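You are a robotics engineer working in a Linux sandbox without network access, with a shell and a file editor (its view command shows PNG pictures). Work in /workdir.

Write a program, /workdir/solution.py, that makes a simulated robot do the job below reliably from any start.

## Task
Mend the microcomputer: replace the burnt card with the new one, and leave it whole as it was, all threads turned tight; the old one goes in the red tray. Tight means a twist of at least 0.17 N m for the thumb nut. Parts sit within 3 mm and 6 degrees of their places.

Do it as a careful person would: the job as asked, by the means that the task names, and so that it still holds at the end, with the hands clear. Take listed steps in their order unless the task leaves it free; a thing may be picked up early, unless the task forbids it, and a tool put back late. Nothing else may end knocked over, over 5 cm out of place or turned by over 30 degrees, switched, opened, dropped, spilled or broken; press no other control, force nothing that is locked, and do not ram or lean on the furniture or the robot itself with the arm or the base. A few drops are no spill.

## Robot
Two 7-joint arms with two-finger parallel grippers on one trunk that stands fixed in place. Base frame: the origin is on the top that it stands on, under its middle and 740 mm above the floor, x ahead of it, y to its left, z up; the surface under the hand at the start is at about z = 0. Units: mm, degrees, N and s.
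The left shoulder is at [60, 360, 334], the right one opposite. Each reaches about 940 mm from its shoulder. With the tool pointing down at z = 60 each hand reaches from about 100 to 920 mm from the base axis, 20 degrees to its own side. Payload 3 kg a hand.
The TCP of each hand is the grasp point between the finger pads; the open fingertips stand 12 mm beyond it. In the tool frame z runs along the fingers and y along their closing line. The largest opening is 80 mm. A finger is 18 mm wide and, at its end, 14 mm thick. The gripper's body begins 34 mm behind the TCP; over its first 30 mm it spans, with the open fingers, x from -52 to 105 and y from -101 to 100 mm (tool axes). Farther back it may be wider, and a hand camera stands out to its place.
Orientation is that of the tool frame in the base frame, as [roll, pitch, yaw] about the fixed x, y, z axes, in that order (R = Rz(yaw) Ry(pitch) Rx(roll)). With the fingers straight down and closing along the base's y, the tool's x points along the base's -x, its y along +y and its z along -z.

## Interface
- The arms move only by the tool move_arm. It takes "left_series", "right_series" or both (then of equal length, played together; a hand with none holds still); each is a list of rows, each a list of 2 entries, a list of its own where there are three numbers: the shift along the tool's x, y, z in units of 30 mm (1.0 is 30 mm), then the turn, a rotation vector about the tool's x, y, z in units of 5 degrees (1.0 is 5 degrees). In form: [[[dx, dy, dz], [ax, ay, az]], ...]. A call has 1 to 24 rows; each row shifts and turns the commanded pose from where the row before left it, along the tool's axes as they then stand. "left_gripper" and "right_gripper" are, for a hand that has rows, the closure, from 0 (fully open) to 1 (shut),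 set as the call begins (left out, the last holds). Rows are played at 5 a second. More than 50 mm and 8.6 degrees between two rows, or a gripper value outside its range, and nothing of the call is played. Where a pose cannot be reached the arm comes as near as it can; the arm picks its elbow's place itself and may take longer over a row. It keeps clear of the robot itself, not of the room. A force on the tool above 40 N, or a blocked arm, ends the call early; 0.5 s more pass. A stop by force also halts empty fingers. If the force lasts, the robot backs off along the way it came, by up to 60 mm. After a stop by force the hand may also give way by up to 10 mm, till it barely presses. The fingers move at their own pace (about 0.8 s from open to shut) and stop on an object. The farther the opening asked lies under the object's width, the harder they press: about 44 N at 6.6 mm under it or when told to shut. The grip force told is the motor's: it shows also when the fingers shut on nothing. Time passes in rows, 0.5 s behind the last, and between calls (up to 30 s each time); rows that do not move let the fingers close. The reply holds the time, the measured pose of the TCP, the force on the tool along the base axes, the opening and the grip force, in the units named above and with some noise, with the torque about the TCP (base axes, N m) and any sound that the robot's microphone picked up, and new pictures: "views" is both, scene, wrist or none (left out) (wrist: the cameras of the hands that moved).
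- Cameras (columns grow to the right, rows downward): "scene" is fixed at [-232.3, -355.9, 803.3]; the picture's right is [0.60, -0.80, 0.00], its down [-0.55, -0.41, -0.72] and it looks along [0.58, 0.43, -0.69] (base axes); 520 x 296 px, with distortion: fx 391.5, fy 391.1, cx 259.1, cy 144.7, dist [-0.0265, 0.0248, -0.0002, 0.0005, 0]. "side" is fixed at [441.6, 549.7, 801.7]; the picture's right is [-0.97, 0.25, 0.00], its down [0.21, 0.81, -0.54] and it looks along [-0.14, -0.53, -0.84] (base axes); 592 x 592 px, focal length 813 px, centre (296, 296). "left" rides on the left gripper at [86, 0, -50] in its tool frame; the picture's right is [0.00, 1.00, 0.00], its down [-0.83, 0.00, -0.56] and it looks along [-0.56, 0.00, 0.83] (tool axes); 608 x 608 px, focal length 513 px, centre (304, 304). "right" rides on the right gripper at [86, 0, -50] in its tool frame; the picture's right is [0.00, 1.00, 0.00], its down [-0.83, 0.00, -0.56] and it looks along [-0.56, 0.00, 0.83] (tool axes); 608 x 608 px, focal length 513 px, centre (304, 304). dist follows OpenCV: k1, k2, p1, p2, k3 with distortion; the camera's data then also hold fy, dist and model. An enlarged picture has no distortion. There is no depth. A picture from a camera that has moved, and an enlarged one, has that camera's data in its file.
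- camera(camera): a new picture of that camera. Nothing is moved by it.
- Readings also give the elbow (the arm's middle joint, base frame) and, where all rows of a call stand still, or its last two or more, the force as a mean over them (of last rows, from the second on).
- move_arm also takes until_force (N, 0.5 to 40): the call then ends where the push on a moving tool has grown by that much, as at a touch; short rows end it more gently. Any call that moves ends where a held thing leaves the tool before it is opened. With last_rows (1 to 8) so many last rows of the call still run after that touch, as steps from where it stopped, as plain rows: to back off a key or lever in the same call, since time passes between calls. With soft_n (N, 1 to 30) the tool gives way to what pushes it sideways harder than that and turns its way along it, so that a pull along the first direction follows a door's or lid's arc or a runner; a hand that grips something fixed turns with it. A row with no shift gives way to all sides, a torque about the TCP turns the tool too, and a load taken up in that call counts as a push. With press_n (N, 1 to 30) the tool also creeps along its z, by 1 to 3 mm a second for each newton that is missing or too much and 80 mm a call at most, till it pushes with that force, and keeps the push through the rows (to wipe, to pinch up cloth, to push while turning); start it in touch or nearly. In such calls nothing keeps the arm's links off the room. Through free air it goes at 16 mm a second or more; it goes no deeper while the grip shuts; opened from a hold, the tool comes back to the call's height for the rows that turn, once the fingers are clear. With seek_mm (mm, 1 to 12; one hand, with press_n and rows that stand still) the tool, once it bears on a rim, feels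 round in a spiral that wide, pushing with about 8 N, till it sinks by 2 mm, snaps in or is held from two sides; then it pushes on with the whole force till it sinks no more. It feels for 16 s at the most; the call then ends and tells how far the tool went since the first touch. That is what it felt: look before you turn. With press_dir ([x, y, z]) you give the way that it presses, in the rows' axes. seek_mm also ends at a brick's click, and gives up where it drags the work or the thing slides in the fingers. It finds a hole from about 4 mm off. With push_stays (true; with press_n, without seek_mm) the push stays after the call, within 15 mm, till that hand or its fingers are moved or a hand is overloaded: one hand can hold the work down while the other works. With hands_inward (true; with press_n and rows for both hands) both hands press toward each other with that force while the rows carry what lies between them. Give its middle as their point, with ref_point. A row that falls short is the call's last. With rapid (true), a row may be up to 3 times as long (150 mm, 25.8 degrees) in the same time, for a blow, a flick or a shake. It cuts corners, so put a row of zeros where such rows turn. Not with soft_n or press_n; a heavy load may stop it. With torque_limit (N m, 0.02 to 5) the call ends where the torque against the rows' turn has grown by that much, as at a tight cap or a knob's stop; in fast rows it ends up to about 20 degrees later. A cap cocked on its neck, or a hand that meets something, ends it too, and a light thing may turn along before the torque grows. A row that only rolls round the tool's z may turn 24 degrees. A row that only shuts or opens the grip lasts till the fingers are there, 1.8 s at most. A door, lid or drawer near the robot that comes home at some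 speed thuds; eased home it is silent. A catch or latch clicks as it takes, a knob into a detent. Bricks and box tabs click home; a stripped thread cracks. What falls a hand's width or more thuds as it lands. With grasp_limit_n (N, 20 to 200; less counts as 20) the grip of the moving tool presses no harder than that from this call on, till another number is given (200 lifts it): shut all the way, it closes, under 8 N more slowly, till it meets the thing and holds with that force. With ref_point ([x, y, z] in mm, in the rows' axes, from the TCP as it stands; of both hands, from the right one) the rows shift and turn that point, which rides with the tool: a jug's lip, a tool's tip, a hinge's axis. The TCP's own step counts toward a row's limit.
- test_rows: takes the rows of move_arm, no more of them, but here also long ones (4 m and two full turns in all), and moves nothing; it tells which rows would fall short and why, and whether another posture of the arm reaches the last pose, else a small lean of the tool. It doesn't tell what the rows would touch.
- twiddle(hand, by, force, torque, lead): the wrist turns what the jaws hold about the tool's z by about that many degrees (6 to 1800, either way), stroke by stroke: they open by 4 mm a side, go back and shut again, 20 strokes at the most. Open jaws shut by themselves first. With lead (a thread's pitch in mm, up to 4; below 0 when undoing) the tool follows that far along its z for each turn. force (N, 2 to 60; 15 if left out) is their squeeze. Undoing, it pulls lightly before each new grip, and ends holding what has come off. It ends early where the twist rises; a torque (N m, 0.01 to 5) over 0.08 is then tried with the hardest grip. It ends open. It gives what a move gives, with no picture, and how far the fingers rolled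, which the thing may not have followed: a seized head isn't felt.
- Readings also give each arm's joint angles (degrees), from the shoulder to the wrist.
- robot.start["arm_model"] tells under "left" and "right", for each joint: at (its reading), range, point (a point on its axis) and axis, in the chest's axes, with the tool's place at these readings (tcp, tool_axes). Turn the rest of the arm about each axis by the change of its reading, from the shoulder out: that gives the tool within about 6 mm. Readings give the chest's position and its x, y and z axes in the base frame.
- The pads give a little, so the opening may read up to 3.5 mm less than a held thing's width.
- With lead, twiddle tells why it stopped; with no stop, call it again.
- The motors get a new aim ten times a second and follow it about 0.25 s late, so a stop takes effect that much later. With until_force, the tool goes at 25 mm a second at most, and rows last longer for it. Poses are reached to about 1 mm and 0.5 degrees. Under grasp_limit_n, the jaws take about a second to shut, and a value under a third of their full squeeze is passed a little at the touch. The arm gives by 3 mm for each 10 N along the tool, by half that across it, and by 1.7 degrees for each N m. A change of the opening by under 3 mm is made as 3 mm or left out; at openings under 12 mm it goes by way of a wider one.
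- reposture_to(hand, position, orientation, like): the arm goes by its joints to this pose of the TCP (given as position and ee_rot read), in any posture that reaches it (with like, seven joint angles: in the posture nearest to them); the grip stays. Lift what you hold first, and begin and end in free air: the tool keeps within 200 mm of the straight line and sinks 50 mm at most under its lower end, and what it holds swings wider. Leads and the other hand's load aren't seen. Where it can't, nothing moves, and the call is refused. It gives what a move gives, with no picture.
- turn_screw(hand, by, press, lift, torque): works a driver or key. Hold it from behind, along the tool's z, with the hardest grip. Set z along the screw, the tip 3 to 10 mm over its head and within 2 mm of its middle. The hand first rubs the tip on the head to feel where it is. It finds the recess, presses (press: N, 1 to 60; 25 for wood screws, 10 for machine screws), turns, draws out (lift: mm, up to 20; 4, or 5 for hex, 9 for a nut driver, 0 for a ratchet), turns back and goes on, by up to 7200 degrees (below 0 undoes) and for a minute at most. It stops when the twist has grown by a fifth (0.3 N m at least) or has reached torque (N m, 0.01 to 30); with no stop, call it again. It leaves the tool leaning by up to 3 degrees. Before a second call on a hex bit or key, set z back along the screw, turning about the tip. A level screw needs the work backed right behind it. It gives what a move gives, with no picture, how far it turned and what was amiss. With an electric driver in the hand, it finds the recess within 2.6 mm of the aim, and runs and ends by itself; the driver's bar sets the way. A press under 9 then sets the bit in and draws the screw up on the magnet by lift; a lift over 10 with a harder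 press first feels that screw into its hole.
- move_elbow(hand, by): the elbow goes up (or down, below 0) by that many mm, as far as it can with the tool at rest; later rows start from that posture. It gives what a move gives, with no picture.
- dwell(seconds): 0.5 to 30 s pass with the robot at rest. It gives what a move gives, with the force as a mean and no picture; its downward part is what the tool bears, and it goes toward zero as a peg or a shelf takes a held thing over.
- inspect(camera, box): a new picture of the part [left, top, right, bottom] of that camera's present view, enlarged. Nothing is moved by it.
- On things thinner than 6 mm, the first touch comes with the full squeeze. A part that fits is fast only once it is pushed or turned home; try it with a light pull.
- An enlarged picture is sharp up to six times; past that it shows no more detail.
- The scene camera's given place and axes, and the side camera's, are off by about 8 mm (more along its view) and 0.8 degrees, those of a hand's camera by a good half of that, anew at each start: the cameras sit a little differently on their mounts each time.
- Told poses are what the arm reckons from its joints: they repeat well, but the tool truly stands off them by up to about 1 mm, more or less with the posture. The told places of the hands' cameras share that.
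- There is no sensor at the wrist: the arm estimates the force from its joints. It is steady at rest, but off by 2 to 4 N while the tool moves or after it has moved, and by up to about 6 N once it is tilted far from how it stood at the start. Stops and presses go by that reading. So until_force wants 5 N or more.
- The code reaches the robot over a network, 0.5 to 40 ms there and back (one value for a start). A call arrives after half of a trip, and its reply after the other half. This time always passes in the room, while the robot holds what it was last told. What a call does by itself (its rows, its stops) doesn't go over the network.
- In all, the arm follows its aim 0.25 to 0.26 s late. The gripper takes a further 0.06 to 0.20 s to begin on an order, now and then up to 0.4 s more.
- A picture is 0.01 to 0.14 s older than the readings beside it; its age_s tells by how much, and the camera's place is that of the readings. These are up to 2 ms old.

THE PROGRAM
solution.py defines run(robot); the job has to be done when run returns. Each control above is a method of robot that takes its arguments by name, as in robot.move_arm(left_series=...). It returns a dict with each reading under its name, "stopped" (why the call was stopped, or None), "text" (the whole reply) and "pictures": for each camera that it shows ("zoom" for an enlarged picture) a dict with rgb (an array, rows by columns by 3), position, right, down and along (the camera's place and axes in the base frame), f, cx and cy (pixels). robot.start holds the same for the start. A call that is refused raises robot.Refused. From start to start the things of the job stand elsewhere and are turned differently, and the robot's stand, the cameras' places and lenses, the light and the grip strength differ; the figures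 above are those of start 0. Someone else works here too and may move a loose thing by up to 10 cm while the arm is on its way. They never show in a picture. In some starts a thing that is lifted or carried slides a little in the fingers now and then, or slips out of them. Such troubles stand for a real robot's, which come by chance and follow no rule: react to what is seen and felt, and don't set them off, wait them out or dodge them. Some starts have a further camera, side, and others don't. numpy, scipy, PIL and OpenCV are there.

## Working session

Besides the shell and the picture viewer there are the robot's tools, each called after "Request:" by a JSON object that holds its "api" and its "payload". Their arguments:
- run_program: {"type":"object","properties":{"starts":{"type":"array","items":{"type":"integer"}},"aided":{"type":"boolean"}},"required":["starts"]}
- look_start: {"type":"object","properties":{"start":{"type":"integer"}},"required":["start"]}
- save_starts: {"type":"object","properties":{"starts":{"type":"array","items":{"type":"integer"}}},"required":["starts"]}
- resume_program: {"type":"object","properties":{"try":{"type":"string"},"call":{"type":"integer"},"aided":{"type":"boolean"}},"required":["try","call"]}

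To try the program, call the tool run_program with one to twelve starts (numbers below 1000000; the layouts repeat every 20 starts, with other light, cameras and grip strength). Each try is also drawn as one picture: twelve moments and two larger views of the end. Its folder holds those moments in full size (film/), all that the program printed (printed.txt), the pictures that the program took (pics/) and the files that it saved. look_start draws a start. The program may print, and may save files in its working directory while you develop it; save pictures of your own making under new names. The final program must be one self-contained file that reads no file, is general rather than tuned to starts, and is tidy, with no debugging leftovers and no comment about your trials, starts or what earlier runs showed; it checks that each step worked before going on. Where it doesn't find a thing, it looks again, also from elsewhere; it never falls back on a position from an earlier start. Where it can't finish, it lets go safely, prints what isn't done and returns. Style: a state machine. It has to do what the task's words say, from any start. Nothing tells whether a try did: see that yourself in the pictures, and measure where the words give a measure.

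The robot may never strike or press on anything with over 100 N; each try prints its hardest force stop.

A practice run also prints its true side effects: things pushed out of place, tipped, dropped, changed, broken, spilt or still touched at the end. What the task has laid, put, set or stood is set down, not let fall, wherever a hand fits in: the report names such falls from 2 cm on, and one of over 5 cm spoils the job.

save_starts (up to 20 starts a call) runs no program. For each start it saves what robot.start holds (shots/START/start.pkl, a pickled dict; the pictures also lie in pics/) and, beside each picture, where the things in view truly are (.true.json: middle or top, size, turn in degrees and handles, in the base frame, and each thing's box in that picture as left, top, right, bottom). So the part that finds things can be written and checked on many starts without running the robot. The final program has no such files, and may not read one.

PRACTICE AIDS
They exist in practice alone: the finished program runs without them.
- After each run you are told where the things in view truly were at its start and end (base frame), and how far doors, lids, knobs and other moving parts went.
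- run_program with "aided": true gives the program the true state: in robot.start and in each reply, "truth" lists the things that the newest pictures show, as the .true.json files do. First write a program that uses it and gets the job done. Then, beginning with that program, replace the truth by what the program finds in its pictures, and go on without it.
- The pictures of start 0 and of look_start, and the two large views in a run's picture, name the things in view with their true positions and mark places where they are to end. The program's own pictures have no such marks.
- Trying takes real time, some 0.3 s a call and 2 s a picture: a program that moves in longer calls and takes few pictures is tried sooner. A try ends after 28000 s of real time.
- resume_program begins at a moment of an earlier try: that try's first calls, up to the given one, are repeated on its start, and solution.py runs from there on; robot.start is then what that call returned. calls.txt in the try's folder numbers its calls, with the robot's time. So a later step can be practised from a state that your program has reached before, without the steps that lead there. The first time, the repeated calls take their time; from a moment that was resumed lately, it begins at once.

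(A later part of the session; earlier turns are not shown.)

```bash
cd /workdir/dev && wc -l *.py && cat vis.py lidvis.py
```

```text
   188 arm.py
    54 base.py
    15 build.py
   110 dbg.py
    26 e1.py
    74 e10.py
    24 e2.py
    43 e3.py
    58 e4.py
    83 e5.py
    26 e6.py
   124 e7.py
   161 e8.py
    60 e9.py
   534 job.py
    44 kin.py
    25 lib.py
    68 lidvis.py
    23 mont.py
     7 pio.py
   100 room.py
    11 t1.py
    11 t2.py
    25 t3.py
    47 t4.py
    12 t5.py
    11 t6.py
    25 t7.py
   190 things.py
    39 tools.py
   324 vis.py
   282 vis_old.py
  2824 total
from collections import Counter
from contextlib import suppress
from functools import cached_property

import cv2
import numpy as np
from scipy.optimize import least_squares
from scipy.spatial import ConvexHull
from scipy.spatial.transform import Rotation as Rot

UP = np.array([0.0, 0.0, 1.0])


def pose(p=(0, 0, 0), R=None):
    T = np.eye(4)
    T[:3, 3] = p
    if R is not None:
        T[:3, :3] = R
    return T


def turn(axis, degrees):
    return Rot.from_euler(axis, degrees, degrees=True).as_matrix()


def upright(x, y, z, yaw=0.0):
    return pose((x, y, z), turn('z', yaw))


def nudge(v):
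    """Pose from three shifts (mm) and a rotation vector (degrees)."""
    return pose(v[:3], Rot.from_rotvec(np.radians(v[3:])).as_matrix())


def inv(T):
    return pose(-T[:3, :3].T @ T[:3, 3], T[:3, :3].T)


def carry(T, points):
    return np.asarray(points, float) @ T[:3, :3].T + T[:3, 3]


def yaw_of(T):
    return np.degrees(np.arctan2(T[1, 0], T[0, 0]))


def tilt_of(T):
    return np.degrees(np.arccos(np.clip(T[2, 2], -1, 1)))


def wrap(angle, period=360.0):
    return (angle + period / 2) % period - period / 2


def raised(T, by):
    return pose((0, 0, by)) @ T


def carry_each(poses, points):
    """The points as each of several poses puts them: (poses, points, 3)."""
    poses = np.asarray(poses)
    return points @ poses[:, :3, :3].transpose(0, 2, 1) + poses[:, None, :3, 3]


def block(xs, ys, zs, step=10.0):
    """Points that fill a box given by three (low, high) pairs."""
    axes = [np.linspace(low, high, int(np.ceil((high - low) / step)) + 1) for low, high in (xs, ys, zs)]
    return np.stack(np.meshgrid(*axes, indexing='ij'), -1).reshape(-1, 3)


def ramp(values, zero, one):
    return np.clip((values - zero) / (one - zero), 0, 1)


class View:
    """A hand camera's picture.

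    `mount` corrects the camera's told pose; `screens` are the solids, with their poses,
    that the hand itself puts in front of the camera.
    """

    def __init__(self, picture, mount, screens):
        self.rgb, self.screens = np.asarray(picture['rgb'], np.float32), screens
        self.f = picture['f']
        self.centre = np.array([picture['cx'], picture['cy']]) - 0.5
        axes = np.column_stack([picture['right'], picture['down'], picture['along']])
        self.told = pose(picture['position'], Rot.from_matrix(axes).as_matrix())
        self.T = self.told if mount is None else self.told @ mount
        self.smooth = cv2.GaussianBlur(self.rgb, (0, 0), 0.6)

    @property
    def eye(self):
        return self.T[:3, 3]

    def pixels(self, local):
        return self.f * local[..., :2] / np.maximum(local[..., 2:], 1e-3) + self.centre

    def project(self, points):
        return self.pixels(carry(inv(self.T), points))

    def shows(self, uv, margin=0):
        h, w = self.rgb.shape[:2]
        return np.all((uv >= margin) & (uv <= np.array([w, h]) - 1 - margin), axis=-1)

    def unhidden(self, points):
        return ~np.any([solid.hides(carry(inv(T), points), carry(inv(T), self.eye)) for solid, T in self.screens], 0)

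    @cached_property
    def clear(self):
        """1 at the pixels that no screen covers, else 0."""
        mask = np.ones(self.rgb.shape[:2], np.float32)
        for solid, T in self.screens:
            cv2.fillConvexPoly(mask, cv2.convexHull(np.int32(self.project(carry(T, solid.corners)))), 0)
        return cv2.erode(mask, np.ones((5, 5), np.uint8))

    def sees(self, uv):
        return self.shows(uv, 2) & (self.sample(self.clear, uv) > 0.5)

    @cached_property
    def hues(self):
        """Red against blue and green against both, as logarithms: these hardly change in shadow."""
        r, g, b = np.moveaxis(np.log(cv2.GaussianBlur(self.rgb, (0, 0), 1.0) + 2), -1, 0)
        return np.dstack([r - b, 2 * g - r - b])

    @cached_property
    def colours(self):
        """How well each pixel answers to some named colours, from 0 to 1."""
        warm, green = np.moveaxis(self.hues, -1, 0)
        grey = cv2.GaussianBlur(self.rgb.mean(2), (0, 0), 1.0) + 5
        around = cv2.morphologyEx(grey, cv2.MORPH_CLOSE, np.ones((self.span(45),) * 2, np.uint8))
        red, dark = ramp(green, -0.3, -0.55) * ramp(warm, 0.6, 0.9), ramp(grey / around, 0.8, 0.55)
        board = ramp(green, 0.25, 0.5) * ramp(warm, 0.45, 0.2)
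        return {'yellow': ramp(green, 0.28, 0.5) * ramp(warm, 0.45, 0.7), 'red': red, 'not red': 1 - red,
                'green': board, 'not green': 1 - board, 'blue': ramp(warm, -0.45, -0.8),
                'board': np.maximum(board, 0.7 * ramp(grey, 50, 35)),
                'dark': dark * ramp(np.abs(green), 0.5, 0.25), 'not dark': 1 - dark}

    def span(self, size):
        """About how many pixels a length on the bench covers."""
        return int(np.clip(size * self.f / self.eye[2], 3, 300)) | 1

    def on_plane(self, uv, z):
        uv = np.asarray(uv, float)
        rays = np.concatenate([(uv - self.centre) / self.f, np.ones(uv.shape[:-1] + (1,))], -1)
        rays = rays @ self.T[:3, :3].T
        return self.eye + rays * ((z - self.eye[2]) / rays[..., 2:])

    def sample(self, image, uv):
        uv = uv.astype(np.float32)
        return cv2.remap(image, uv[..., 0], uv[..., 1], cv2.INTER_LINEAR, borderMode=cv2.BORDER_REPLICATE)

    def plan(self, image, middle, z, half, cell):
        """The image laid on the level plane z (rows along x, columns along y)."""
        steps = np.arange(-half, half + cell / 2, cell)
        x, y = np.meshgrid(middle[0] + steps, middle[1] + steps, indexing='ij')
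        points = np.stack([x, y, np.full_like(x, z)], -1)
        uv = self.project(points)
        return self.sample(image, uv), self.shows(uv), points


class Edges:
    """Points on a thing's edges, with their directions.

    `side` points across each edge, out of the face that it bounds; `sign` is +1 where
    that face is brighter than what lies beyond, -1 where darker and 0 where unknown.
    """

    def __init__(self, points, side, along, sign=0):
        self.points = np.asarray(points, float).reshape(-1, 3)
        self.side = np.broadcast_to(np.asarray(side, float), self.points.shape)
        self.along = np.broadcast_to(np.asarray(along, float), self.points.shape)
        self.sign = np.broadcast_to(sign, len(self.points))

    def __add__(self, other):
        return Edges(*(np.concatenate([getattr(self, k), getattr(other, k)])
                       for k in ('points', 'side', 'along', 'sign')))

    def where(self, keep):
        return Edges(self.points[keep], self.side[keep], self.along[keep], self.sign[keep])

    def facing_away(self, eye):
        """Keeps the edges whose side wall is hidden from the eye."""
        return self.where(np.sum((eye - self.points) * self.side, 1) < 0)


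def line(a, b, side, sign=0, step=2.0):
    a, b = np.array(a, float), np.array(b, float)
    length = np.linalg.norm(b - a)
    count = max(1, round(length / step))
    return Edges(a + np.outer((np.arange(count) + 0.5) / count, b - a), side, (b - a) / length, sign)


def arc(centre, radius, start=0, end=360, count=36, sign=0, hole=False):
    a = np.radians(start + (end - start) * (np.arange(count) + 0.5) / count)
    out = np.column_stack([np.cos(a), np.sin(a), 0 * a])
    return Edges(np.asarray(centre) + radius * out, -out if hole else out, np.cross(UP, out), sign)


def joined(parts):
    parts = list(parts)
    return sum(parts[1:], parts[0])


class Solid:
    """A convex body."""

    def __init__(self, corners, sign=0):
        self.corners = np.asarray(corners, float)
        hull = ConvexHull(self.corners)
        self.planes = hull.equations
        lines, faces = [], []
        for (i, k), j in np.ndenumerate(hull.neighbors):
            m, n = self.planes[[i, j], :3]
            if i < j and m @ n < 0.9999:
                lines.append(line(*self.corners[np.delete(hull.simplices[i], k)], m + n, sign))
                faces += [(i, j)] * len(lines[-1].points)
        self.edges, self.faces = joined(lines), np.array(faces)

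    def outline(self, eye):
        front = (self.planes @ np.r_[eye, 1] > 0)[self.faces]
        return self.edges.where(front[:, 0] != front[:, 1])

    def hides(self, points, eye):
        """True where the body lies between a point and the eye."""
        start = points @ self.planes[:, :3].T + self.planes[:, 3] + 0.1
        end = self.planes @ np.r_[eye, 1] + 0.1
        share = start / np.where(start == end, 1e-9, start - end)
        enter = np.where(start > 0, np.where(end > 0, np.inf, share), 0).max(-1)
        return enter < np.where((start <= 0) & (end > 0), share, 1).min(-1)


def box(xs, ys, zs, bevel=0.0):
    """A box from three (low, high) pairs, with bevelled edges."""
    corners = np.array([(x, y, z) for x in xs for y in ys for z in zs], float)
    inward = np.sign(corners.mean(0) - corners) * bevel
    return Solid(np.vstack([corners + inward * (1 - axis) for axis in np.eye(3)]) if bevel else corners)


def round_body(rings, sign=0, middle=(0, 0), count=32):
    """A body of revolution from (radius, height) pairs."""
    return Solid(np.vstack([arc((*middle, z), radius, count=count).points for radius, z in rings]), sign)


class Model:
    """A thing as a camera sees it: the outlines of its solids and the marks on them."""

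    def __init__(self, solids, marks=(), screens=()):
        self.solids, self.marks, self.screens = solids, list(marks), list(screens)

    def __call__(self, eye):
        edges = joined([solid.outline(eye) for solid in self.solids] + self.marks)
        hidden = np.any([solid.hides(edges.points, eye) for solid in self.solids + self.screens], 0)
        return edges.where(~hidden)


FINGER = Solid([(x * s, y, z) for s in (-1, 1) for x, y, z in
                ((10.5, -1.5, 13.2), (10.5, 15, 13.2), (10.5, -1.5, -10), (13, 14, -36), (13, 45, -36))])


def match_edges(view, edges, T, reach):
    """Seeks each edge point across its line, up to `reach` pixels from where T puts it."""
    to_camera = inv(view.T) @ T
    uv = view.pixels(carry(to_camera, edges.points))
    along = view.pixels(carry(to_camera, edges.points + 0.1 * edges.along)) - uv
    along /= np.linalg.norm(along, axis=1, keepdims=True) + 1e-12
    normal = along[:, ::-1] * [1, -1]
    outward = view.pixels(carry(to_camera, edges.points + 0.1 * edges.side)) - uv
    normal *= np.where(np.sum(outward * normal, 1) < 0, -1, 1)[:, None]
    offsets = np.arange(-reach - 1.5, reach + 1.6, 0.5)
    across = uv[:, None] + offsets[None, :, None] * normal[:, None]
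    profile = np.mean([view.sample(view.smooth, across + k * along[:, None]) for k in (-1.5, 0, 1.5)], 0)
    fall = (profile[:, :-4] - profile[:, 4:]) / (profile.mean(1, keepdims=True) + 20)
    offsets = offsets[2:-2]
    strength = np.where(edges.sign[:, None] == 0, np.sqrt(np.mean(fall ** 2, 2)),
                        edges.sign[:, None] * fall.mean(2))
    inner = strength[:, 1:-1]
    peak = (inner >= strength[:, :-2]) & (inner > strength[:, 2:]) & (inner > 0.035)
    merit = np.where(peak, np.sqrt(np.abs(inner)) * np.exp(-0.7 * (offsets[1:-1] / reach) ** 2), 0)
    rows, best = np.arange(len(uv)), merit.argmax(1) + 1
    a, b, c = (strength[rows, best + k] for k in (-1, 0, 1))
    shift = offsets[best] + 0.25 * (a - c) / np.minimum(a - 2 * b + c, -1e-6)
    shown = view.shows(uv, 4) & view.unhidden(carry(T, edges.points))
    found = shown & (merit.max(1) > 0)
    return edges.points[found], (uv + shift[:, None] * normal)[found], normal[found], shown.sum()


def misfit(view, match, to_camera):
    points, uv, normal, _ = match
    return np.sum((view.pixels(carry(to_camera, points)) - uv) * normal, 1)


def fit(views, model, T, slack, reaches=(8, 5, 3, 2)):
    """Moves the pose T till model(eye) lies on the pictures' edges.

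    `slack` holds the expected errors of T along and about its own axes (0: fixed).
    Returns the pose and the share of edge points that agree with it.
    """
    slack = np.array(slack, float)
    free = slack > 0

    def posed(x):
        v = np.zeros(6)
        v[free] = x * slack[free]
        return T @ nudge(v)

    x, share = np.zeros(free.sum()), 0.0
    for reach in reaches:
        now = posed(x)
        matches = [match_edges(v, model(carry(inv(now), v.eye)), now, reach) for v in views]
        if sum(len(m[0]) for m in matches) < 12:
            return T, 0.0

        def errors(x):
            return np.concatenate([misfit(v, m, inv(v.T) @ posed(x)) for v, m in zip(views, matches)])

        scale = max(0.4, reach / 4)
        x = least_squares(lambda x: np.r_[softened(errors(x), scale), x], x, max_nfev=15).x
        share = np.sum(np.abs(errors(x)) < 1.0) / sum(m[3] for m in matches)
    return posed(x), share


def softened(errors, scale):
    """Residuals whose squares grow only logarithmically, so that stray edges count little."""
    return np.sign(errors) * np.sqrt(np.log1p((errors / scale) ** 2))


LID_TOP = 105.0
STUD_Y = 72.0
SLOTS = [(side * 27.0, 9.0 * k) for side in (-1, 1) for k in range(-6, 7)]
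LID_EDGES = joined(
    [line((x - 9, y + s * 2.09, 0), (x + 9, y + s * 2.09, 0), (0, -s, 0), 0, 4.5) for x, y in SLOTS for s in (-1, 1)]
    + [arc((x + s * 8.75, y, 0), 2, 45 - 90 * s, 135 - 90 * s, 2, 0, True) for x, y in SLOTS for s in (-1, 1)]
    + [line((s * 45, -76, 0), (s * 45, 76, 0), (s, 0, 0), 0, 3) for s in (-1, 1)]
    + [line((-39, s * 82, 0), (39, s * 82, 0), (0, s, 0), 0, 2) for s in (-1, 1)])
LID_SCREENS = [box((-8, 8), (-21, 21), (0, 24))] + [box((-13, 13), (y - 13, y + 13), (0, 18)) for y in (-STUD_Y, STUD_Y)]


def lid_model(eye):
    """The lid's edges; its frame lies in the middle of its top face, y through the holes."""
    edges = LID_EDGES.facing_away(eye)
    return edges.where(~np.any([screen.hides(edges.points, eye) for screen in LID_SCREENS], 0))


def slot_stencil(yaw, cell):
    steps = np.arange(-76, 76 + cell / 2, cell)
    grid = np.stack(np.meshgrid(steps, steps, indexing='ij'), -1) @ turn('z', yaw)[:2, :2]
    x, y = np.abs(grid[..., 0]), grid[..., 1]
    off = np.hypot(np.maximum(np.abs(x - 27) - 9, 0), y - 9 * np.clip(np.round(y / 9), -6, 6))
    inside = (x > 11) & (x < 43) & (np.abs(y) < 64)
    stencil = np.clip(off - 2, -0.7, 0.7)
    return ((stencil - stencil[inside].mean()) * inside).astype(np.float32), inside.astype(np.float32)


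def spot_lid(view, middle, half, heights, yaws):
    """Finds the lid's vent slots by correlation. Returns a score and a rough pose."""
    cell, best = 1.0, (0.0, None)
    shades = np.uint8(90 * np.log(view.smooth / 20 + 1))
    stencils = [(yaw, *slot_stencil(yaw, cell)) for yaw in yaws]
    for z in heights:
        flat, shown, points = view.plan(shades, middle, z, half + 76, cell)
        flat = -np.minimum(np.abs(np.float32(flat) - cv2.medianBlur(flat, 27)).max(2) / 90, 0.5)
        flat = (flat - cv2.blur(flat, (31, 31))) * shown
        for yaw, stencil, inside in stencils:
            energy = cv2.matchTemplate(flat * flat, inside, cv2.TM_CCORR) + 0.002 * inside.sum()
            score = cv2.matchTemplate(flat, stencil, cv2.TM_CCORR) / np.sqrt(energy) / np.linalg.norm(stencil)
            i, j = np.unravel_index(score.argmax(), score.shape)
            if score[i, j] > best[0]:
                best = (float(score[i, j]), pose(points[i + 76, j + 76], turn('z', yaw)))
    return best


def calibrate(views, lid):
    """Finds a hand camera's true mount from views of the closed lid, and the lid's pose."""
    matches = []
    for view in views:
        score, rough = spot_lid(view, lid[:2, 3], 28, LID_TOP + np.arange(-16, 17, 4.0),
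                                yaw_of(lid) + np.arange(-3, 4, 1.5))
        if score < 0.35:
            return None
        T, share = fit([view], lid_model, rough, (3, 3, 3, 1, 1, 1), (6, 4, 3, 2, 2))
        if share < 0.5:
            return None
        matches.append(match_edges(view, lid_model(carry(inv(T), view.eye)), T, 2))

    def errors(x):
        mount, T = nudge(x[:6]), upright(x[6], x[7], LID_TOP, x[8])
        return np.concatenate([misfit(v, m, inv(v.told @ mount) @ T) for v, m in zip(views, matches)])

    x = np.r_[np.zeros(6), lid[:2, 3], yaw_of(lid)]
    prior = np.array([5, 5, 8, 0.5, 0.5, 0.5])
    x = least_squares(lambda x: np.r_[errors(x) / 2, x[:6] / prior], x).x
    return nudge(x[:6]), upright(x[6], x[7], LID_TOP, x[8])
```

```bash
cd /workdir/dev && cat arm.py room.py
```

```text
POINT_DOWN = turn('y', 180)
STILL = [[0, 0, 0], [0, 0, 0]]


class Trouble(Exception):
    """A step did not go as it should."""


def hand_pose(x, y, z, yaw=0.0, tilt=0.0):
    """Fingers down; at yaw 0 they close along y. A tilt of 34 makes the camera look straight down."""
    return pose((x, y, z), turn('z', yaw) @ POINT_DOWN @ turn('y', tilt))


def hand_cloud(opening):
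    """Points on the fingers, the gripper, its camera and the wrist, in the tool frame."""
    finger = block((-9, 9), (opening / 2 + 2, opening / 2 + 14), (-8, 12), 12)
    return np.vstack([finger, finger * (1, -1, 1), block((-20, 20), (-101, 101), (-34, -34), 20),
                      block((-52, -52), (-18, 18), (-85, -45), 40), block((70, 105), (-15, 15), (-36, -36), 18),
                      block((-30, 30), (-101, 101), (-100, -100), 40)]
                     + [arc((0, 0, z), radius, count=16).points for radius, z in ((88, -105), (70, -170), (70, -250))])


class Arm:
    """One arm with its gripper and hand camera. `load` is the thing it holds, `hold` that thing's pose in the tool."""

    def __init__(self, robot, hand):
        self.robot, self.hand = robot, hand
        self.sense = 1 if hand == 'right' else -1
        model = robot.start['arm_model'][hand]
        chest = pose(robot.start['chest position'], np.transpose(robot.start['chest axes']))
        self.pivots, self.axes = carry(chest, model['point']), model['axis'] @ chest[:3, :3].T
        self.home, self.home_angles = chest @ pose(model['tcp'], np.transpose(model['tool_axes'])), model['at']
        self.limits = np.transpose(model['range'])
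        self.shoulder = self.pivots[0, :2]
        self.mount = self.load = self.hold = None
        self.read(robot.start)

    def read(self, reply):
        self.reply = reply
        self.T = pose(reply[self.hand + '_position'],
                      Rot.from_euler('xyz', reply[self.hand + '_ee_rot'], degrees=True).as_matrix())
        self.width = reply[self.hand + '_width']
        trace(self)  #dev
        if self.load and (self.width < self.load.width - 7 or 'left the tool' in (reply['stopped'] or '')):
            thing, self.load = self.load, None
            thing.lose(self.T[:3, 3])
            raise Trouble(f'the {thing.name} slipped out of the fingers')
        return reply['stopped']

    @property
    def z(self):
        return self.T[2, 3]

    def bearing(self, p):
        """Direction and distance of a point from the shoulder's upright axis."""
        d = np.asarray(p)[..., :2] - self.shoulder
        return np.degrees(np.arctan2(d[..., 1], d[..., 0])), np.hypot(d[..., 0], d[..., 1])

    def roll_range(self, p):
        """The lowest and highest yaw that the wrist allows at a point."""
        middle = self.bearing(p)[0] + 45 * self.sense
        return middle - 140, middle + 140

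    def heading(self, T):
        """The yaw of a tool pose, counted so that the wrist never has to pass its stop."""
        middle = np.mean(self.roll_range(T[:3, 3]))
        return middle + wrap(np.degrees(np.arctan2(-T[0, 1], T[1, 1])) - middle)

    def tool_at(self, angles):
        T = pose()
        turns = Rot.from_rotvec(self.axes * np.subtract(angles, self.home_angles)[:, None], degrees=True)
        for pivot, R in zip(self.pivots, turns.as_matrix()):
            T = T @ pose(pivot - R @ pivot, R)
        return T @ self.home

    def posture(self, T):
        """Joint angles that reach a tool pose with the elbow uppermost, or None."""
        direction, radius = self.bearing(carry(T, (0, 0, -207)))
        low, high = self.roll_range(T[:3, 3])
        if not (280 < radius < 760 and low - 5 < self.heading(T) < high + 5):
            return None

        def errors(angles):
            miss = inv(T) @ self.tool_at(angles)
            return np.r_[miss[:3, 3], 3 * Rot.from_matrix(miss[:3, :3]).as_rotvec(degrees=True), 0.03 * angles[2]]

        start = np.array([self.sense * direction, 0, 0, 130, 0, 50, self.sense * (direction - self.heading(T))])
        low, high = self.limits.copy()
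        low[2], high[2] = -25, 25
        found = least_squares(errors, np.clip(start, low + 1, high - 1), bounds=(low, high), x_scale=30, max_nfev=30)
        return found.x if np.abs(found.fun[:6]).max() < 1 else None

    def reaches(self, *poses):
        return all(self.posture(T) is not None for T in poses)

    def path(self, goal, step):
        """Poses along the straight line to a goal, or along an arc where the line passes too near the shoulder."""
        ends = (self.T, goal)
        places = np.array([T[:3, 3] for T in ends])
        yaws = [self.heading(T) for T in ends]
        leans = [turn('z', -yaw) @ T[:3, :3] for yaw, T in zip(yaws, ends)]
        lean = Rot.from_matrix(leans[0].T @ leans[1]).as_rotvec()
        angle = abs(yaws[1] - yaws[0]) + np.degrees(np.linalg.norm(lean))
        count = int(np.ceil(max(np.linalg.norm(places[1] - places[0]) / step, angle / 8.4, 1)))
        points = np.linspace(*places, count + 1)
        directions, radii = self.bearing(places)
        if self.bearing(points)[1].min() < min(320, *radii) - 2:
            directions, radii = np.radians(np.linspace(*directions, count + 1)), np.linspace(*radii, count + 1)
            points[:, :2] = self.shoulder + radii[:, None] * np.c_[np.cos(directions), np.sin(directions)]
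        return [pose(point, turn('z', np.interp(s, (0, 1), yaws)) @ leans[0] @ Rot.from_rotvec(s * lean).as_matrix())
                for point, s in zip(points, np.linspace(0, 1, count + 1))]

    def rows_to(self, goal, step):
        path = self.path(goal, step)
        changes = [inv(a) @ b for a, b in zip(path, path[1:])]
        return [[(T[:3, 3] / 30).tolist(), (Rot.from_matrix(T[:3, :3]).as_rotvec(degrees=True) / 5).tolist()]
                for T in changes]

    def play(self, rows, opening=None, **options):
        """Plays rows. Returns why they were stopped, or None."""
        if opening is not None:
            options[self.hand + '_gripper'] = float(1 - opening / 80)
        for first in range(0, len(rows), 24):
            stopped = self.read(self.robot.move_arm(**{self.hand + '_series': rows[first:first + 24]}, **options))
            if stopped:
                return stopped
        return None

    def go(self, goal, step=35.0, **options):
        """Moves through free air."""
        if self.play(self.rows_to(goal, step), **options) or np.linalg.norm(self.T[:3, 3] - goal[:3, 3]) > 8:
            raise Trouble(f'the {self.hand} hand did not get where it was sent')

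    def feel(self, goal, force=6.0, step=2.0):
        """Moves slowly toward a pose. True if something stopped the hand on the way."""
        return bool(self.play(self.rows_to(goal, step), until_force=force))

    def descend(self, goal):
        """Moves toward a pose near things, ready to stop."""
        if self.feel(goal, 9, 5):
            raise Trouble(f'something was in the way of the {self.hand} hand')

    def rise(self, z, step=35.0):
        if self.z < z - 1:
            self.go(raised(self.T, z - self.z), step)

    def swing(self, goal):
        """Moves by the joints, high over everything, into the posture with the elbow uppermost."""
        angles = self.posture(goal)
        if angles is None:
            raise Trouble(f'a place is out of the {self.hand} arm\'s reach')
        self.read(self.robot.reposture_to(
            hand=self.hand, position=goal[:3, 3].tolist(), like=angles.tolist(),
            orientation=Rot.from_matrix(goal[:3, :3]).as_euler('xyz', degrees=True).tolist()))

    def round_shoulder(self, direction, radius):
        x, y = self.shoulder + radius * turn('z', direction * self.sense)[:2, 0]
        return hand_pose(x, y, 400, direction * self.sense)

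    def stand_by(self):
        """Swings the raised arm out to its own side, out of the other's way."""
        self.swing(self.round_shoulder(0, 380))
        self.swing(self.round_shoulder(-85, 480))

    def roll(self, degrees, **options):
        """Turns about the fingers' axis, clockwise from above. Returns why it stopped, or None."""
        count = int(np.ceil(abs(degrees) / 23.9)) or 1
        return self.play([[[0, 0, 0], [0, 0, degrees / count / 5]]] * count, **options)

    def roll_to(self, yaw, **options):
        return self.roll(self.heading(self.T) - yaw, **options)

    def open(self, opening):
        self.load = None
        self.play([STILL], opening)

    def shut(self, thing):
        """Grips a thing. True if the fingers stopped at its width."""
        self.play([STILL], 0, grasp_limit_n=thing.squeeze)
        return abs(self.width - thing.width) < 3.5

    def look(self, past_load=True):
        screens = [(FINGER, self.T @ pose(R=turn('z', side)) @ pose((0, self.width / 2, 0))) for side in (0, 180)]
        if self.load and past_load:
            screens += [(solid, self.T @ self.hold) for solid in self.load.solids]
        return View(self.robot.camera(camera=self.hand)['pictures'][self.hand], self.mount, screens)


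class Room:
    """Heights of what stands on the bench, on a grid; what was not seen to be bare top counts as tall."""
    CELL, CORNER, SHAPE = 4.0, np.array([-60.0, -620.0]), (190, 350)
    UNKNOWN, WALL = 130.0, 400.0

    def __init__(self, views, shoulders):
        self.xy = self.CORNER + self.CELL * np.stack(np.indices(self.SHAPE), -1)
        pixels = [view.project(np.dstack([self.xy, np.zeros(self.SHAPE)])) for view in views]
        seen = np.array([view.sees(uv) for view, uv in zip(views, pixels)])
        warm, green = np.moveaxis([view.sample(view.hues, uv) for view, uv in zip(views, pixels)], -1, 0)
        plain = seen & (np.abs(green - np.median(green[seen])) < 0.3)
        mat, wood = np.percentile(warm[plain], (6, 80))
        bare = plain & ((np.abs(warm - mat) < 0.16) | (np.abs(warm - wood - 0.14) < 0.33))
        blocked = cv2.morphologyEx((~bare.any(0)).astype(np.uint8), cv2.MORPH_OPEN, np.ones((3, 3)))
        self.fixed = np.where(seen.any(0), self.UNKNOWN * blocked, self.WALL)
        self.add_leaflet(blocked * seen.any(0), 1 - blocked)
        for centre, radius in [((-20, 0), 50)] + [(shoulder, 100) for shoulder in shoulders]:
            self.fixed[np.linalg.norm(self.xy - centre, axis=-1) < radius] = self.WALL
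        self.things, self.grown = {}, {}

    def add_leaflet(self, blocked, bare):
        """Finds the leaning board of the leaflet, the one tall thing near the work, as a wedge."""
        steps = self.CELL * np.arange(-70, 71)
        grid = np.stack(np.meshgrid(steps, steps, indexing='ij'), -1)
        evidence = cv2.copyMakeBorder(np.float32(blocked) - bare, 70, 70, 70, 70, cv2.BORDER_CONSTANT)
        best, foot = 0.6, None
        for yaw in range(-40, 41, 2):
            depth, along = np.moveaxis(grid @ turn('z', yaw)[:2, :2], -1, 0)
            board = (depth >= 0) & (depth < 60) & (np.abs(along) < 210)
            around = (depth > -30) & (depth < 60) & (np.abs(along) < 240)
            score = cv2.matchTemplate(evidence, np.float32(2 * board) - around, cv2.TM_CCORR) / around.sum()
            cell = np.unravel_index(score.argmax(), score.shape)
            if score[cell] > best:
                best, foot = score[cell], upright(*self.xy[cell], 0, yaw)
        note('leaflet', round(best, 2), show(foot))  #dev
        if foot is not None:
            depth, along = np.moveaxis((self.xy - foot[:2, 3]) @ foot[:2, :2], -1, 0)
            wedge = (depth > -12) & (np.abs(along) < 215)
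            self.fixed[wedge] = np.where(depth > 200, self.WALL, np.clip(2 * depth + 15, 0, 270))[wedge]

    def cells(self, points):
        cells = np.round((points[..., :2] - self.CORNER) / self.CELL).astype(int)
        return tuple(np.moveaxis(np.clip(cells, 0, np.subtract(self.SHAPE, 1)), -1, 0))

    def spread(self, heights, margin):
        size = 2 * round(margin / self.CELL) + 1
        return cv2.dilate(heights, cv2.getStructuringElement(cv2.MORPH_ELLIPSE, (size, size)))

    def place(self, name, points):
        """Notes where a known thing stands now. The first time, it takes the place of its blot in the map."""
        heights = np.zeros(self.SHAPE)
        np.maximum.at(heights, self.cells(points), np.maximum(points[:, 2], 2))
        if name not in self.things:
            outline = cv2.convexHull(np.int32(np.column_stack(self.cells(points)[::-1])))
            blot = self.spread(cv2.fillConvexPoly(np.zeros(self.SHAPE, np.uint8), outline, 1), 24)
            self.fixed[(blot > 0) & (self.fixed == self.UNKNOWN)] = 0
        self.things[name], self.grown = heights, {}

    def remove(self, name):
        self.things[name], self.grown = np.zeros(self.SHAPE), {}

    def gap(self, points, margin=10):
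        """How far each set of points (..., n, 3) stays above what stands within `margin` of it."""
        if margin not in self.grown:
            self.grown[margin] = self.spread(np.max([self.fixed, *self.things.values()], 0), margin)
        return np.min(points[..., 2] - self.grown[margin][self.cells(points)], -1)

    def crowding(self, points):
        """A cost for each set of points: 0 where they are well clear, 100 or more where they may touch."""
        return sum(cost * (self.gap(points, margin) < 0.5) for margin, cost in ((4, 100), (12, 10), (20, 3)))

    def crossing_height(self, path, cloud):
        """The lowest height at which a cloud (tool frame) can follow a path."""
        level = np.array(path)
        level[:, 2, 3] = 0
        return min(12 - self.gap(carry_each(level, cloud)).min(), 350)

    def free_spot(self, arm, tools, near):
        """Where the arm can best set its load down: one of the tool poses, shifted along the bench, or None."""
        places = np.dstack([self.xy, np.zeros(self.SHAPE)])[::3, ::3].reshape(-1, 1, 3)
        radius, other = arm.bearing(places[:, 0])[1], np.linalg.norm(places[:, 0, :2] - arm.shoulder * (1, -1), axis=1)
        strain = np.maximum(radius - 680, 0) + np.maximum(330 - radius, 0) + np.maximum(290 - other, 0)
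        keep = (radius > 305) & (radius < 745) & (other > 220) & (self.gap(places, 30) > -1)
        places, strain, costs = places[keep], strain[keep], []
        for T in tools:
            hand = carry(T, hand_cloud(arm.load.opening)) + places
            load = carry(T @ arm.hold, arm.load.cloud) * (1, 1, 0) + places
            ease = sum((self.gap(hand, margin) > 0.5) & (self.gap(load, margin + 10) > -1) for margin in (10, 20, 30))
            roll = np.abs(wrap(arm.heading(T) - np.mean(arm.roll_range(places[:, 0]), 0)))
            cost = np.linalg.norm(places[:, 0, :2] - near, axis=1) - 70 * ease + 0.2 * roll + 2 * strain
            costs.append(np.where((ease > 0) & (roll < 125), cost, np.inf))
        costs = np.array(costs)
        for index in np.argsort(costs, axis=None)[:min(200, np.isfinite(costs).sum())]:
            tool, place = np.unravel_index(index, costs.shape)
            spot = pose(places[place, 0]) @ tools[tool]
            if arm.reaches(spot, raised(spot, 130)):
                return spot
        return None
```

```bash
cd /workdir/dev && cat things.py
```

```text
def blobs(view, colour, size, count=8):
    """The middles of the picture's best patches of a colour and about this size (mm)."""
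    span = view.span(size)
    level = cv2.GaussianBlur(cv2.blur(view.colours[colour] * view.clear, (span, span)), (0, 0), span / 8)
    found = []
    while len(found) < count and level.max() > 0.2:
        row, column = np.unravel_index(level.argmax(), level.shape)
        found.append((column, row))
        cv2.circle(level, (int(column), int(row)), span, 0, -1)
    return np.array(found, float).reshape(-1, 2)


def painted(views, poses, paint):
    """How well the pictures' colours agree with a thing at each of several poses, from 0 to 1.

    `paint` lists a colour, the points that have it and, if they show on one face only, that face's normal.
    """
    total, weight = 0.3 * np.log(0.3), 0.3
    for view in views:
        for colour, points, *face in paint:
            spots = carry_each(poses, points)
            uv = view.project(spots)
            seen = view.sees(uv) * 1.0
            if face:
                sight = view.eye - spots[:, 0]
                seen *= ramp(np.sum(sight * (poses[:, :3, :3] @ face[0]), 1) / np.linalg.norm(sight, axis=1), 0.15, 0.4)[:, None]
            agreement = np.sum(view.sample(view.colours[colour], uv) * seen, 1) / (seen.sum(1) + 1e-6)
            total, weight = total + seen.mean(1) * np.log(agreement + 0.02), weight + seen.mean(1)
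    return np.exp(total / weight)


class Thing:
    """A part of the job: how it looks and how it may lie. `T` is its pose if known, `near` where to look for it."""
    slack = (3, 3, 2, 3, 3, 3)

    def __init__(self, name):
        self.name, self.T, self.near = name, None, None

    def lose(self, near):
        self.T, self.near = None, np.array(near)

    @property
    def middle(self):
        return carry(self.T, self.paint[0][1].mean(0))

    def guesses(self, views, floors, near=None):
        """Rough poses with their scores, best first: one for each way of lying at each patch of its colour."""
        colour, points = self.paint[0]
        seeds, found = blobs(views[0], colour, self.size), []
        if near is not None:
            distance = np.linalg.norm(views[0].on_plane(seeds, near[2]) - near, axis=1)
            seeds = seeds[distance < 50][:3]
        for uv in seeds:
            for R, yaws in self.rests:
                height = -((self.cloud - points.mean(0)) @ R[2]).min()
                middles = np.array([pose(views[0].on_plane(uv, floor + height) + shift) for floor in floors
                                    for shift in self.size * block((-0.2, 0.2), (-0.2, 0.2), (0, 0), 0.1)])
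                core = [(colour, self.size * block(*[(-0.3, 0.3)] * 3, 0.3))]
                middles = middles[np.argsort(-painted(views, middles, core))[:75]]
                turns = np.array([pose(R=turn('z', yaw) @ R) @ pose(-points.mean(0)) for yaw in yaws])
                poses = (middles[:, None] @ turns).reshape(-1, 4, 4)
                scores = painted(views, poses, self.paint)
                found.append((scores.max(), poses[scores.argmax()]))
        return sorted(found, key=lambda guess: -guess[0])

    def refit(self, views, T, reaches=(12, 6, 3, 2)):
        """A better pose near T, and the share of its edges that the pictures bear out."""
        T, share = fit(views, self.model_at(T), T, self.slack, reaches)
        note('    refit', self.name, show(T), 'share %.2f' % share, self.paint and painted(views, T[None], self.paint).round(2))  #dev
        return T, share

    def merit(self, views, T, share):
        """How well edges and colours together bear a pose out, from 0 to 1."""
        return share * min(1, painted(views, T[None], self.paint)[0] / 0.6)

    def model_at(self, T):
        return Model(self.solids)


class Tray(Thing):
    rim = np.vstack([block((x, x), (-57, 57), (26, 26)) for x in (-57, 57)]
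                    + [block((-57, 57), (y, y), (26, 26)) for y in (-57, 57)])
    cloud = np.vstack([rim, block((-50, 50), (-50, 50), (0, 0), 25)])
    solids = [box((-57.5, 57.5), (-57.5, 57.5), (0, 26), 2)]
    paint = [('red', block((-53, 53), (-53, 53), (24, 24), 13)), ('not red', rim * (1.13, 1.13, 1))]
    size, rests, slack = 90, [(np.eye(3), range(-45, 45, 5))], (4, 4, 0, 0, 0, 4)


class Card(Thing):
    """Its frame lies in the middle of the tab's top, with the chips toward -y. It is held by the tab's ends."""
    width, opening, squeeze = 35.5, 52, 60
    cloud = np.vstack([block((-35, 35), (0, 0), (-70, -12)), block((-18, 18), (-4.5, 4.5), (0, 0))])
    solids = [box((-18, 18), (-4.5, 4.5), (-16, 0), 1), box((-35, 35), (-0.8, 0.8), (-62, -12)),
              box((-17.5, 27.5), (-0.8, 0.8), (-70, -61))]
    chips = np.array([(x, 0, z) for x in (-21, -7, 7, 21) for z in (-30, -35, -49)], float)
    board = np.vstack([block((x, x), (0, 0), (-30, -15), 5) for x in (-31, -26, 26, 31)] + [chips])
    paint = [('yellow', block((-16, 16), (-2.5, 2.5), (-14, -2), 5)), ('board', board),
             ('not green', chips - (0, 3, 0), (0, -1, 0)), ('green', chips, (0, 1, 0))]
    size, rests = 14, [(turn('x', lean), range(0, 360, 8)) for lean in (0, 88, -88)]

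    def model_at(self, T):
        """In the stand, only the top of the card shows."""
        return self.top if tilt_of(T) < 15 and T[2, 3] < 90 else Model(self.solids)

    def top(self, eye):
        edges = Model(self.solids)(eye)
        return edges.where(edges.points[:, 2] > -27)

    def grips(self):
        return [(0, self.T @ hand_pose(0, 0, 2.4, yaw)) for yaw in (90, -90)]


class BurntCard(Card):
    paint = [('yellow', block((-16, -8), (-2.5, 2.5), (-14, -2), 4)), ('board', Card.board)]


class Nut(Thing):
    """Its frame lies in the middle of its top. `side` tells which stud it belongs on."""
    width, opening, squeeze = 23.8, 36, 30
    cloud = np.vstack([arc((0, 0, z), radius, count=12).points for radius, z in ((12.6, 0), (12.6, -10.8), (7.2, -17))])
    solids = [round_body(((11.5, 0), (12.7, -1), (12.55, -10), (11.5, -10.8))), round_body(((7.2, -10), (7.2, -17)))]
    paint = [('dark', np.vstack([arc((0, 0, z), 10, count=12).points for z in (-1, -9)])),
             ('not dark', arc((0, 0, -5), 24, count=20).points)]
    size, slack = 20, (3, 3, 2, 3, 3, 0)
    rests = [(turn('x', lean), [0]) for lean in (0, 180)] + [(turn('x', lean), range(0, 360, 15)) for lean in (49, 90)]

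    def __init__(self, name, side):
        super().__init__(name)
        self.side = side

    def model_at(self, T):
        return Model(self.solids) if 30 < tilt_of(T) < 150 else Model(self.solids[:1], screens=self.solids[1:])

    def grips(self):
        return [(0, hand_pose(*carry(self.T, (0, 0, -5)) + (0, 0, 3.3), yaw)) for yaw in range(0, 360, 15)]


class Lid(Thing):
    """Its frame lies in the middle of its top face, y through the holes. It is held across its handle."""
    width, opening, squeeze = 13.5, 34, 40
    cloud = np.vstack([block((-45, 45), (-82, 82), (-2, -2)), block((-7, 7), (-20, 20), (23, 23))])
    solids = [box((-45, 45), (-82, 82), (-2, 0))]
    paint, yaw = None, 0.0

    @property
    def middle(self):
        return self.T[:3, 3]

    def guesses(self, views, floors, near=None):
        """The best rough pose, if any; of two that look alike, the one nearer to the last turn."""
        middle = views[0].on_plane(views[0].centre, 50) if near is None else near
        heights = [floor + 2 for floor in floors if floor == 0 or floor > 95]
        score, T = spot_lid(views[0], middle, 200 if near is None else 70, heights, self.yaw + np.arange(-90, 90, 3))
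        return [(score + 0.2, T)] if score > 0.3 else []

    def merit(self, views, T, share):
        return share

    def model_at(self, T):
        return lid_model

    def grips(self):
        return [(0, self.T @ hand_pose(0, 0, 15, yaw)) for yaw in (90, -90)]


class Cage(Lid):
    """It has the frame of its closed lid. While it is open, it is seen by the tops of the cards in it."""
    SLOTS, TAB_TOP = (42, 14, -14, -42), -4.4
    cloud = np.vstack([block((-54, 54), (-82, 82), (-LID_TOP, -LID_TOP)), block((-54, 54), (-82, 82), (-75, -75)),
                       block((-44, 44), (-78, 78), (-3, -3)), [(0, STUD_Y, 12), (0, -STUD_Y, 12)]])
    paint = [('red', block((-16, 16), (40, 44), (-18, -6), 5)), ('blue', block((-16, 16), (-16, -12), (-18, -6), 5))]
    size, rests, slack = 14, [(np.eye(3), range(0, 360, 4))], (3, 3, 0, 0, 0, 2)
    closed, filled = True, SLOTS

    def slot(self, y):
        """The pose of a card that is home in a slot."""
        return self.T @ pose((0, y, self.TAB_TOP))

    def model_at(self, T):
        return lid_model if self.closed else self.card_tops

    def card_tops(self, eye):
        tops = [Solid(solid.corners + (0, y, self.TAB_TOP)) for y in self.filled for solid in Card.solids[:2]]
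        edges = Model(tops, screens=[box((-43, 43), (y - 7, y + 7), (-80, -3)) for y in (-STUD_Y, STUD_Y)])(eye)
        return edges.where(edges.points[:, 2] > -24)

    def guesses(self, views, floors, near=None):
        return Lid.guesses(self, views, [LID_TOP - 2], near) if self.closed else Thing.guesses(self, views, [0], near)
```

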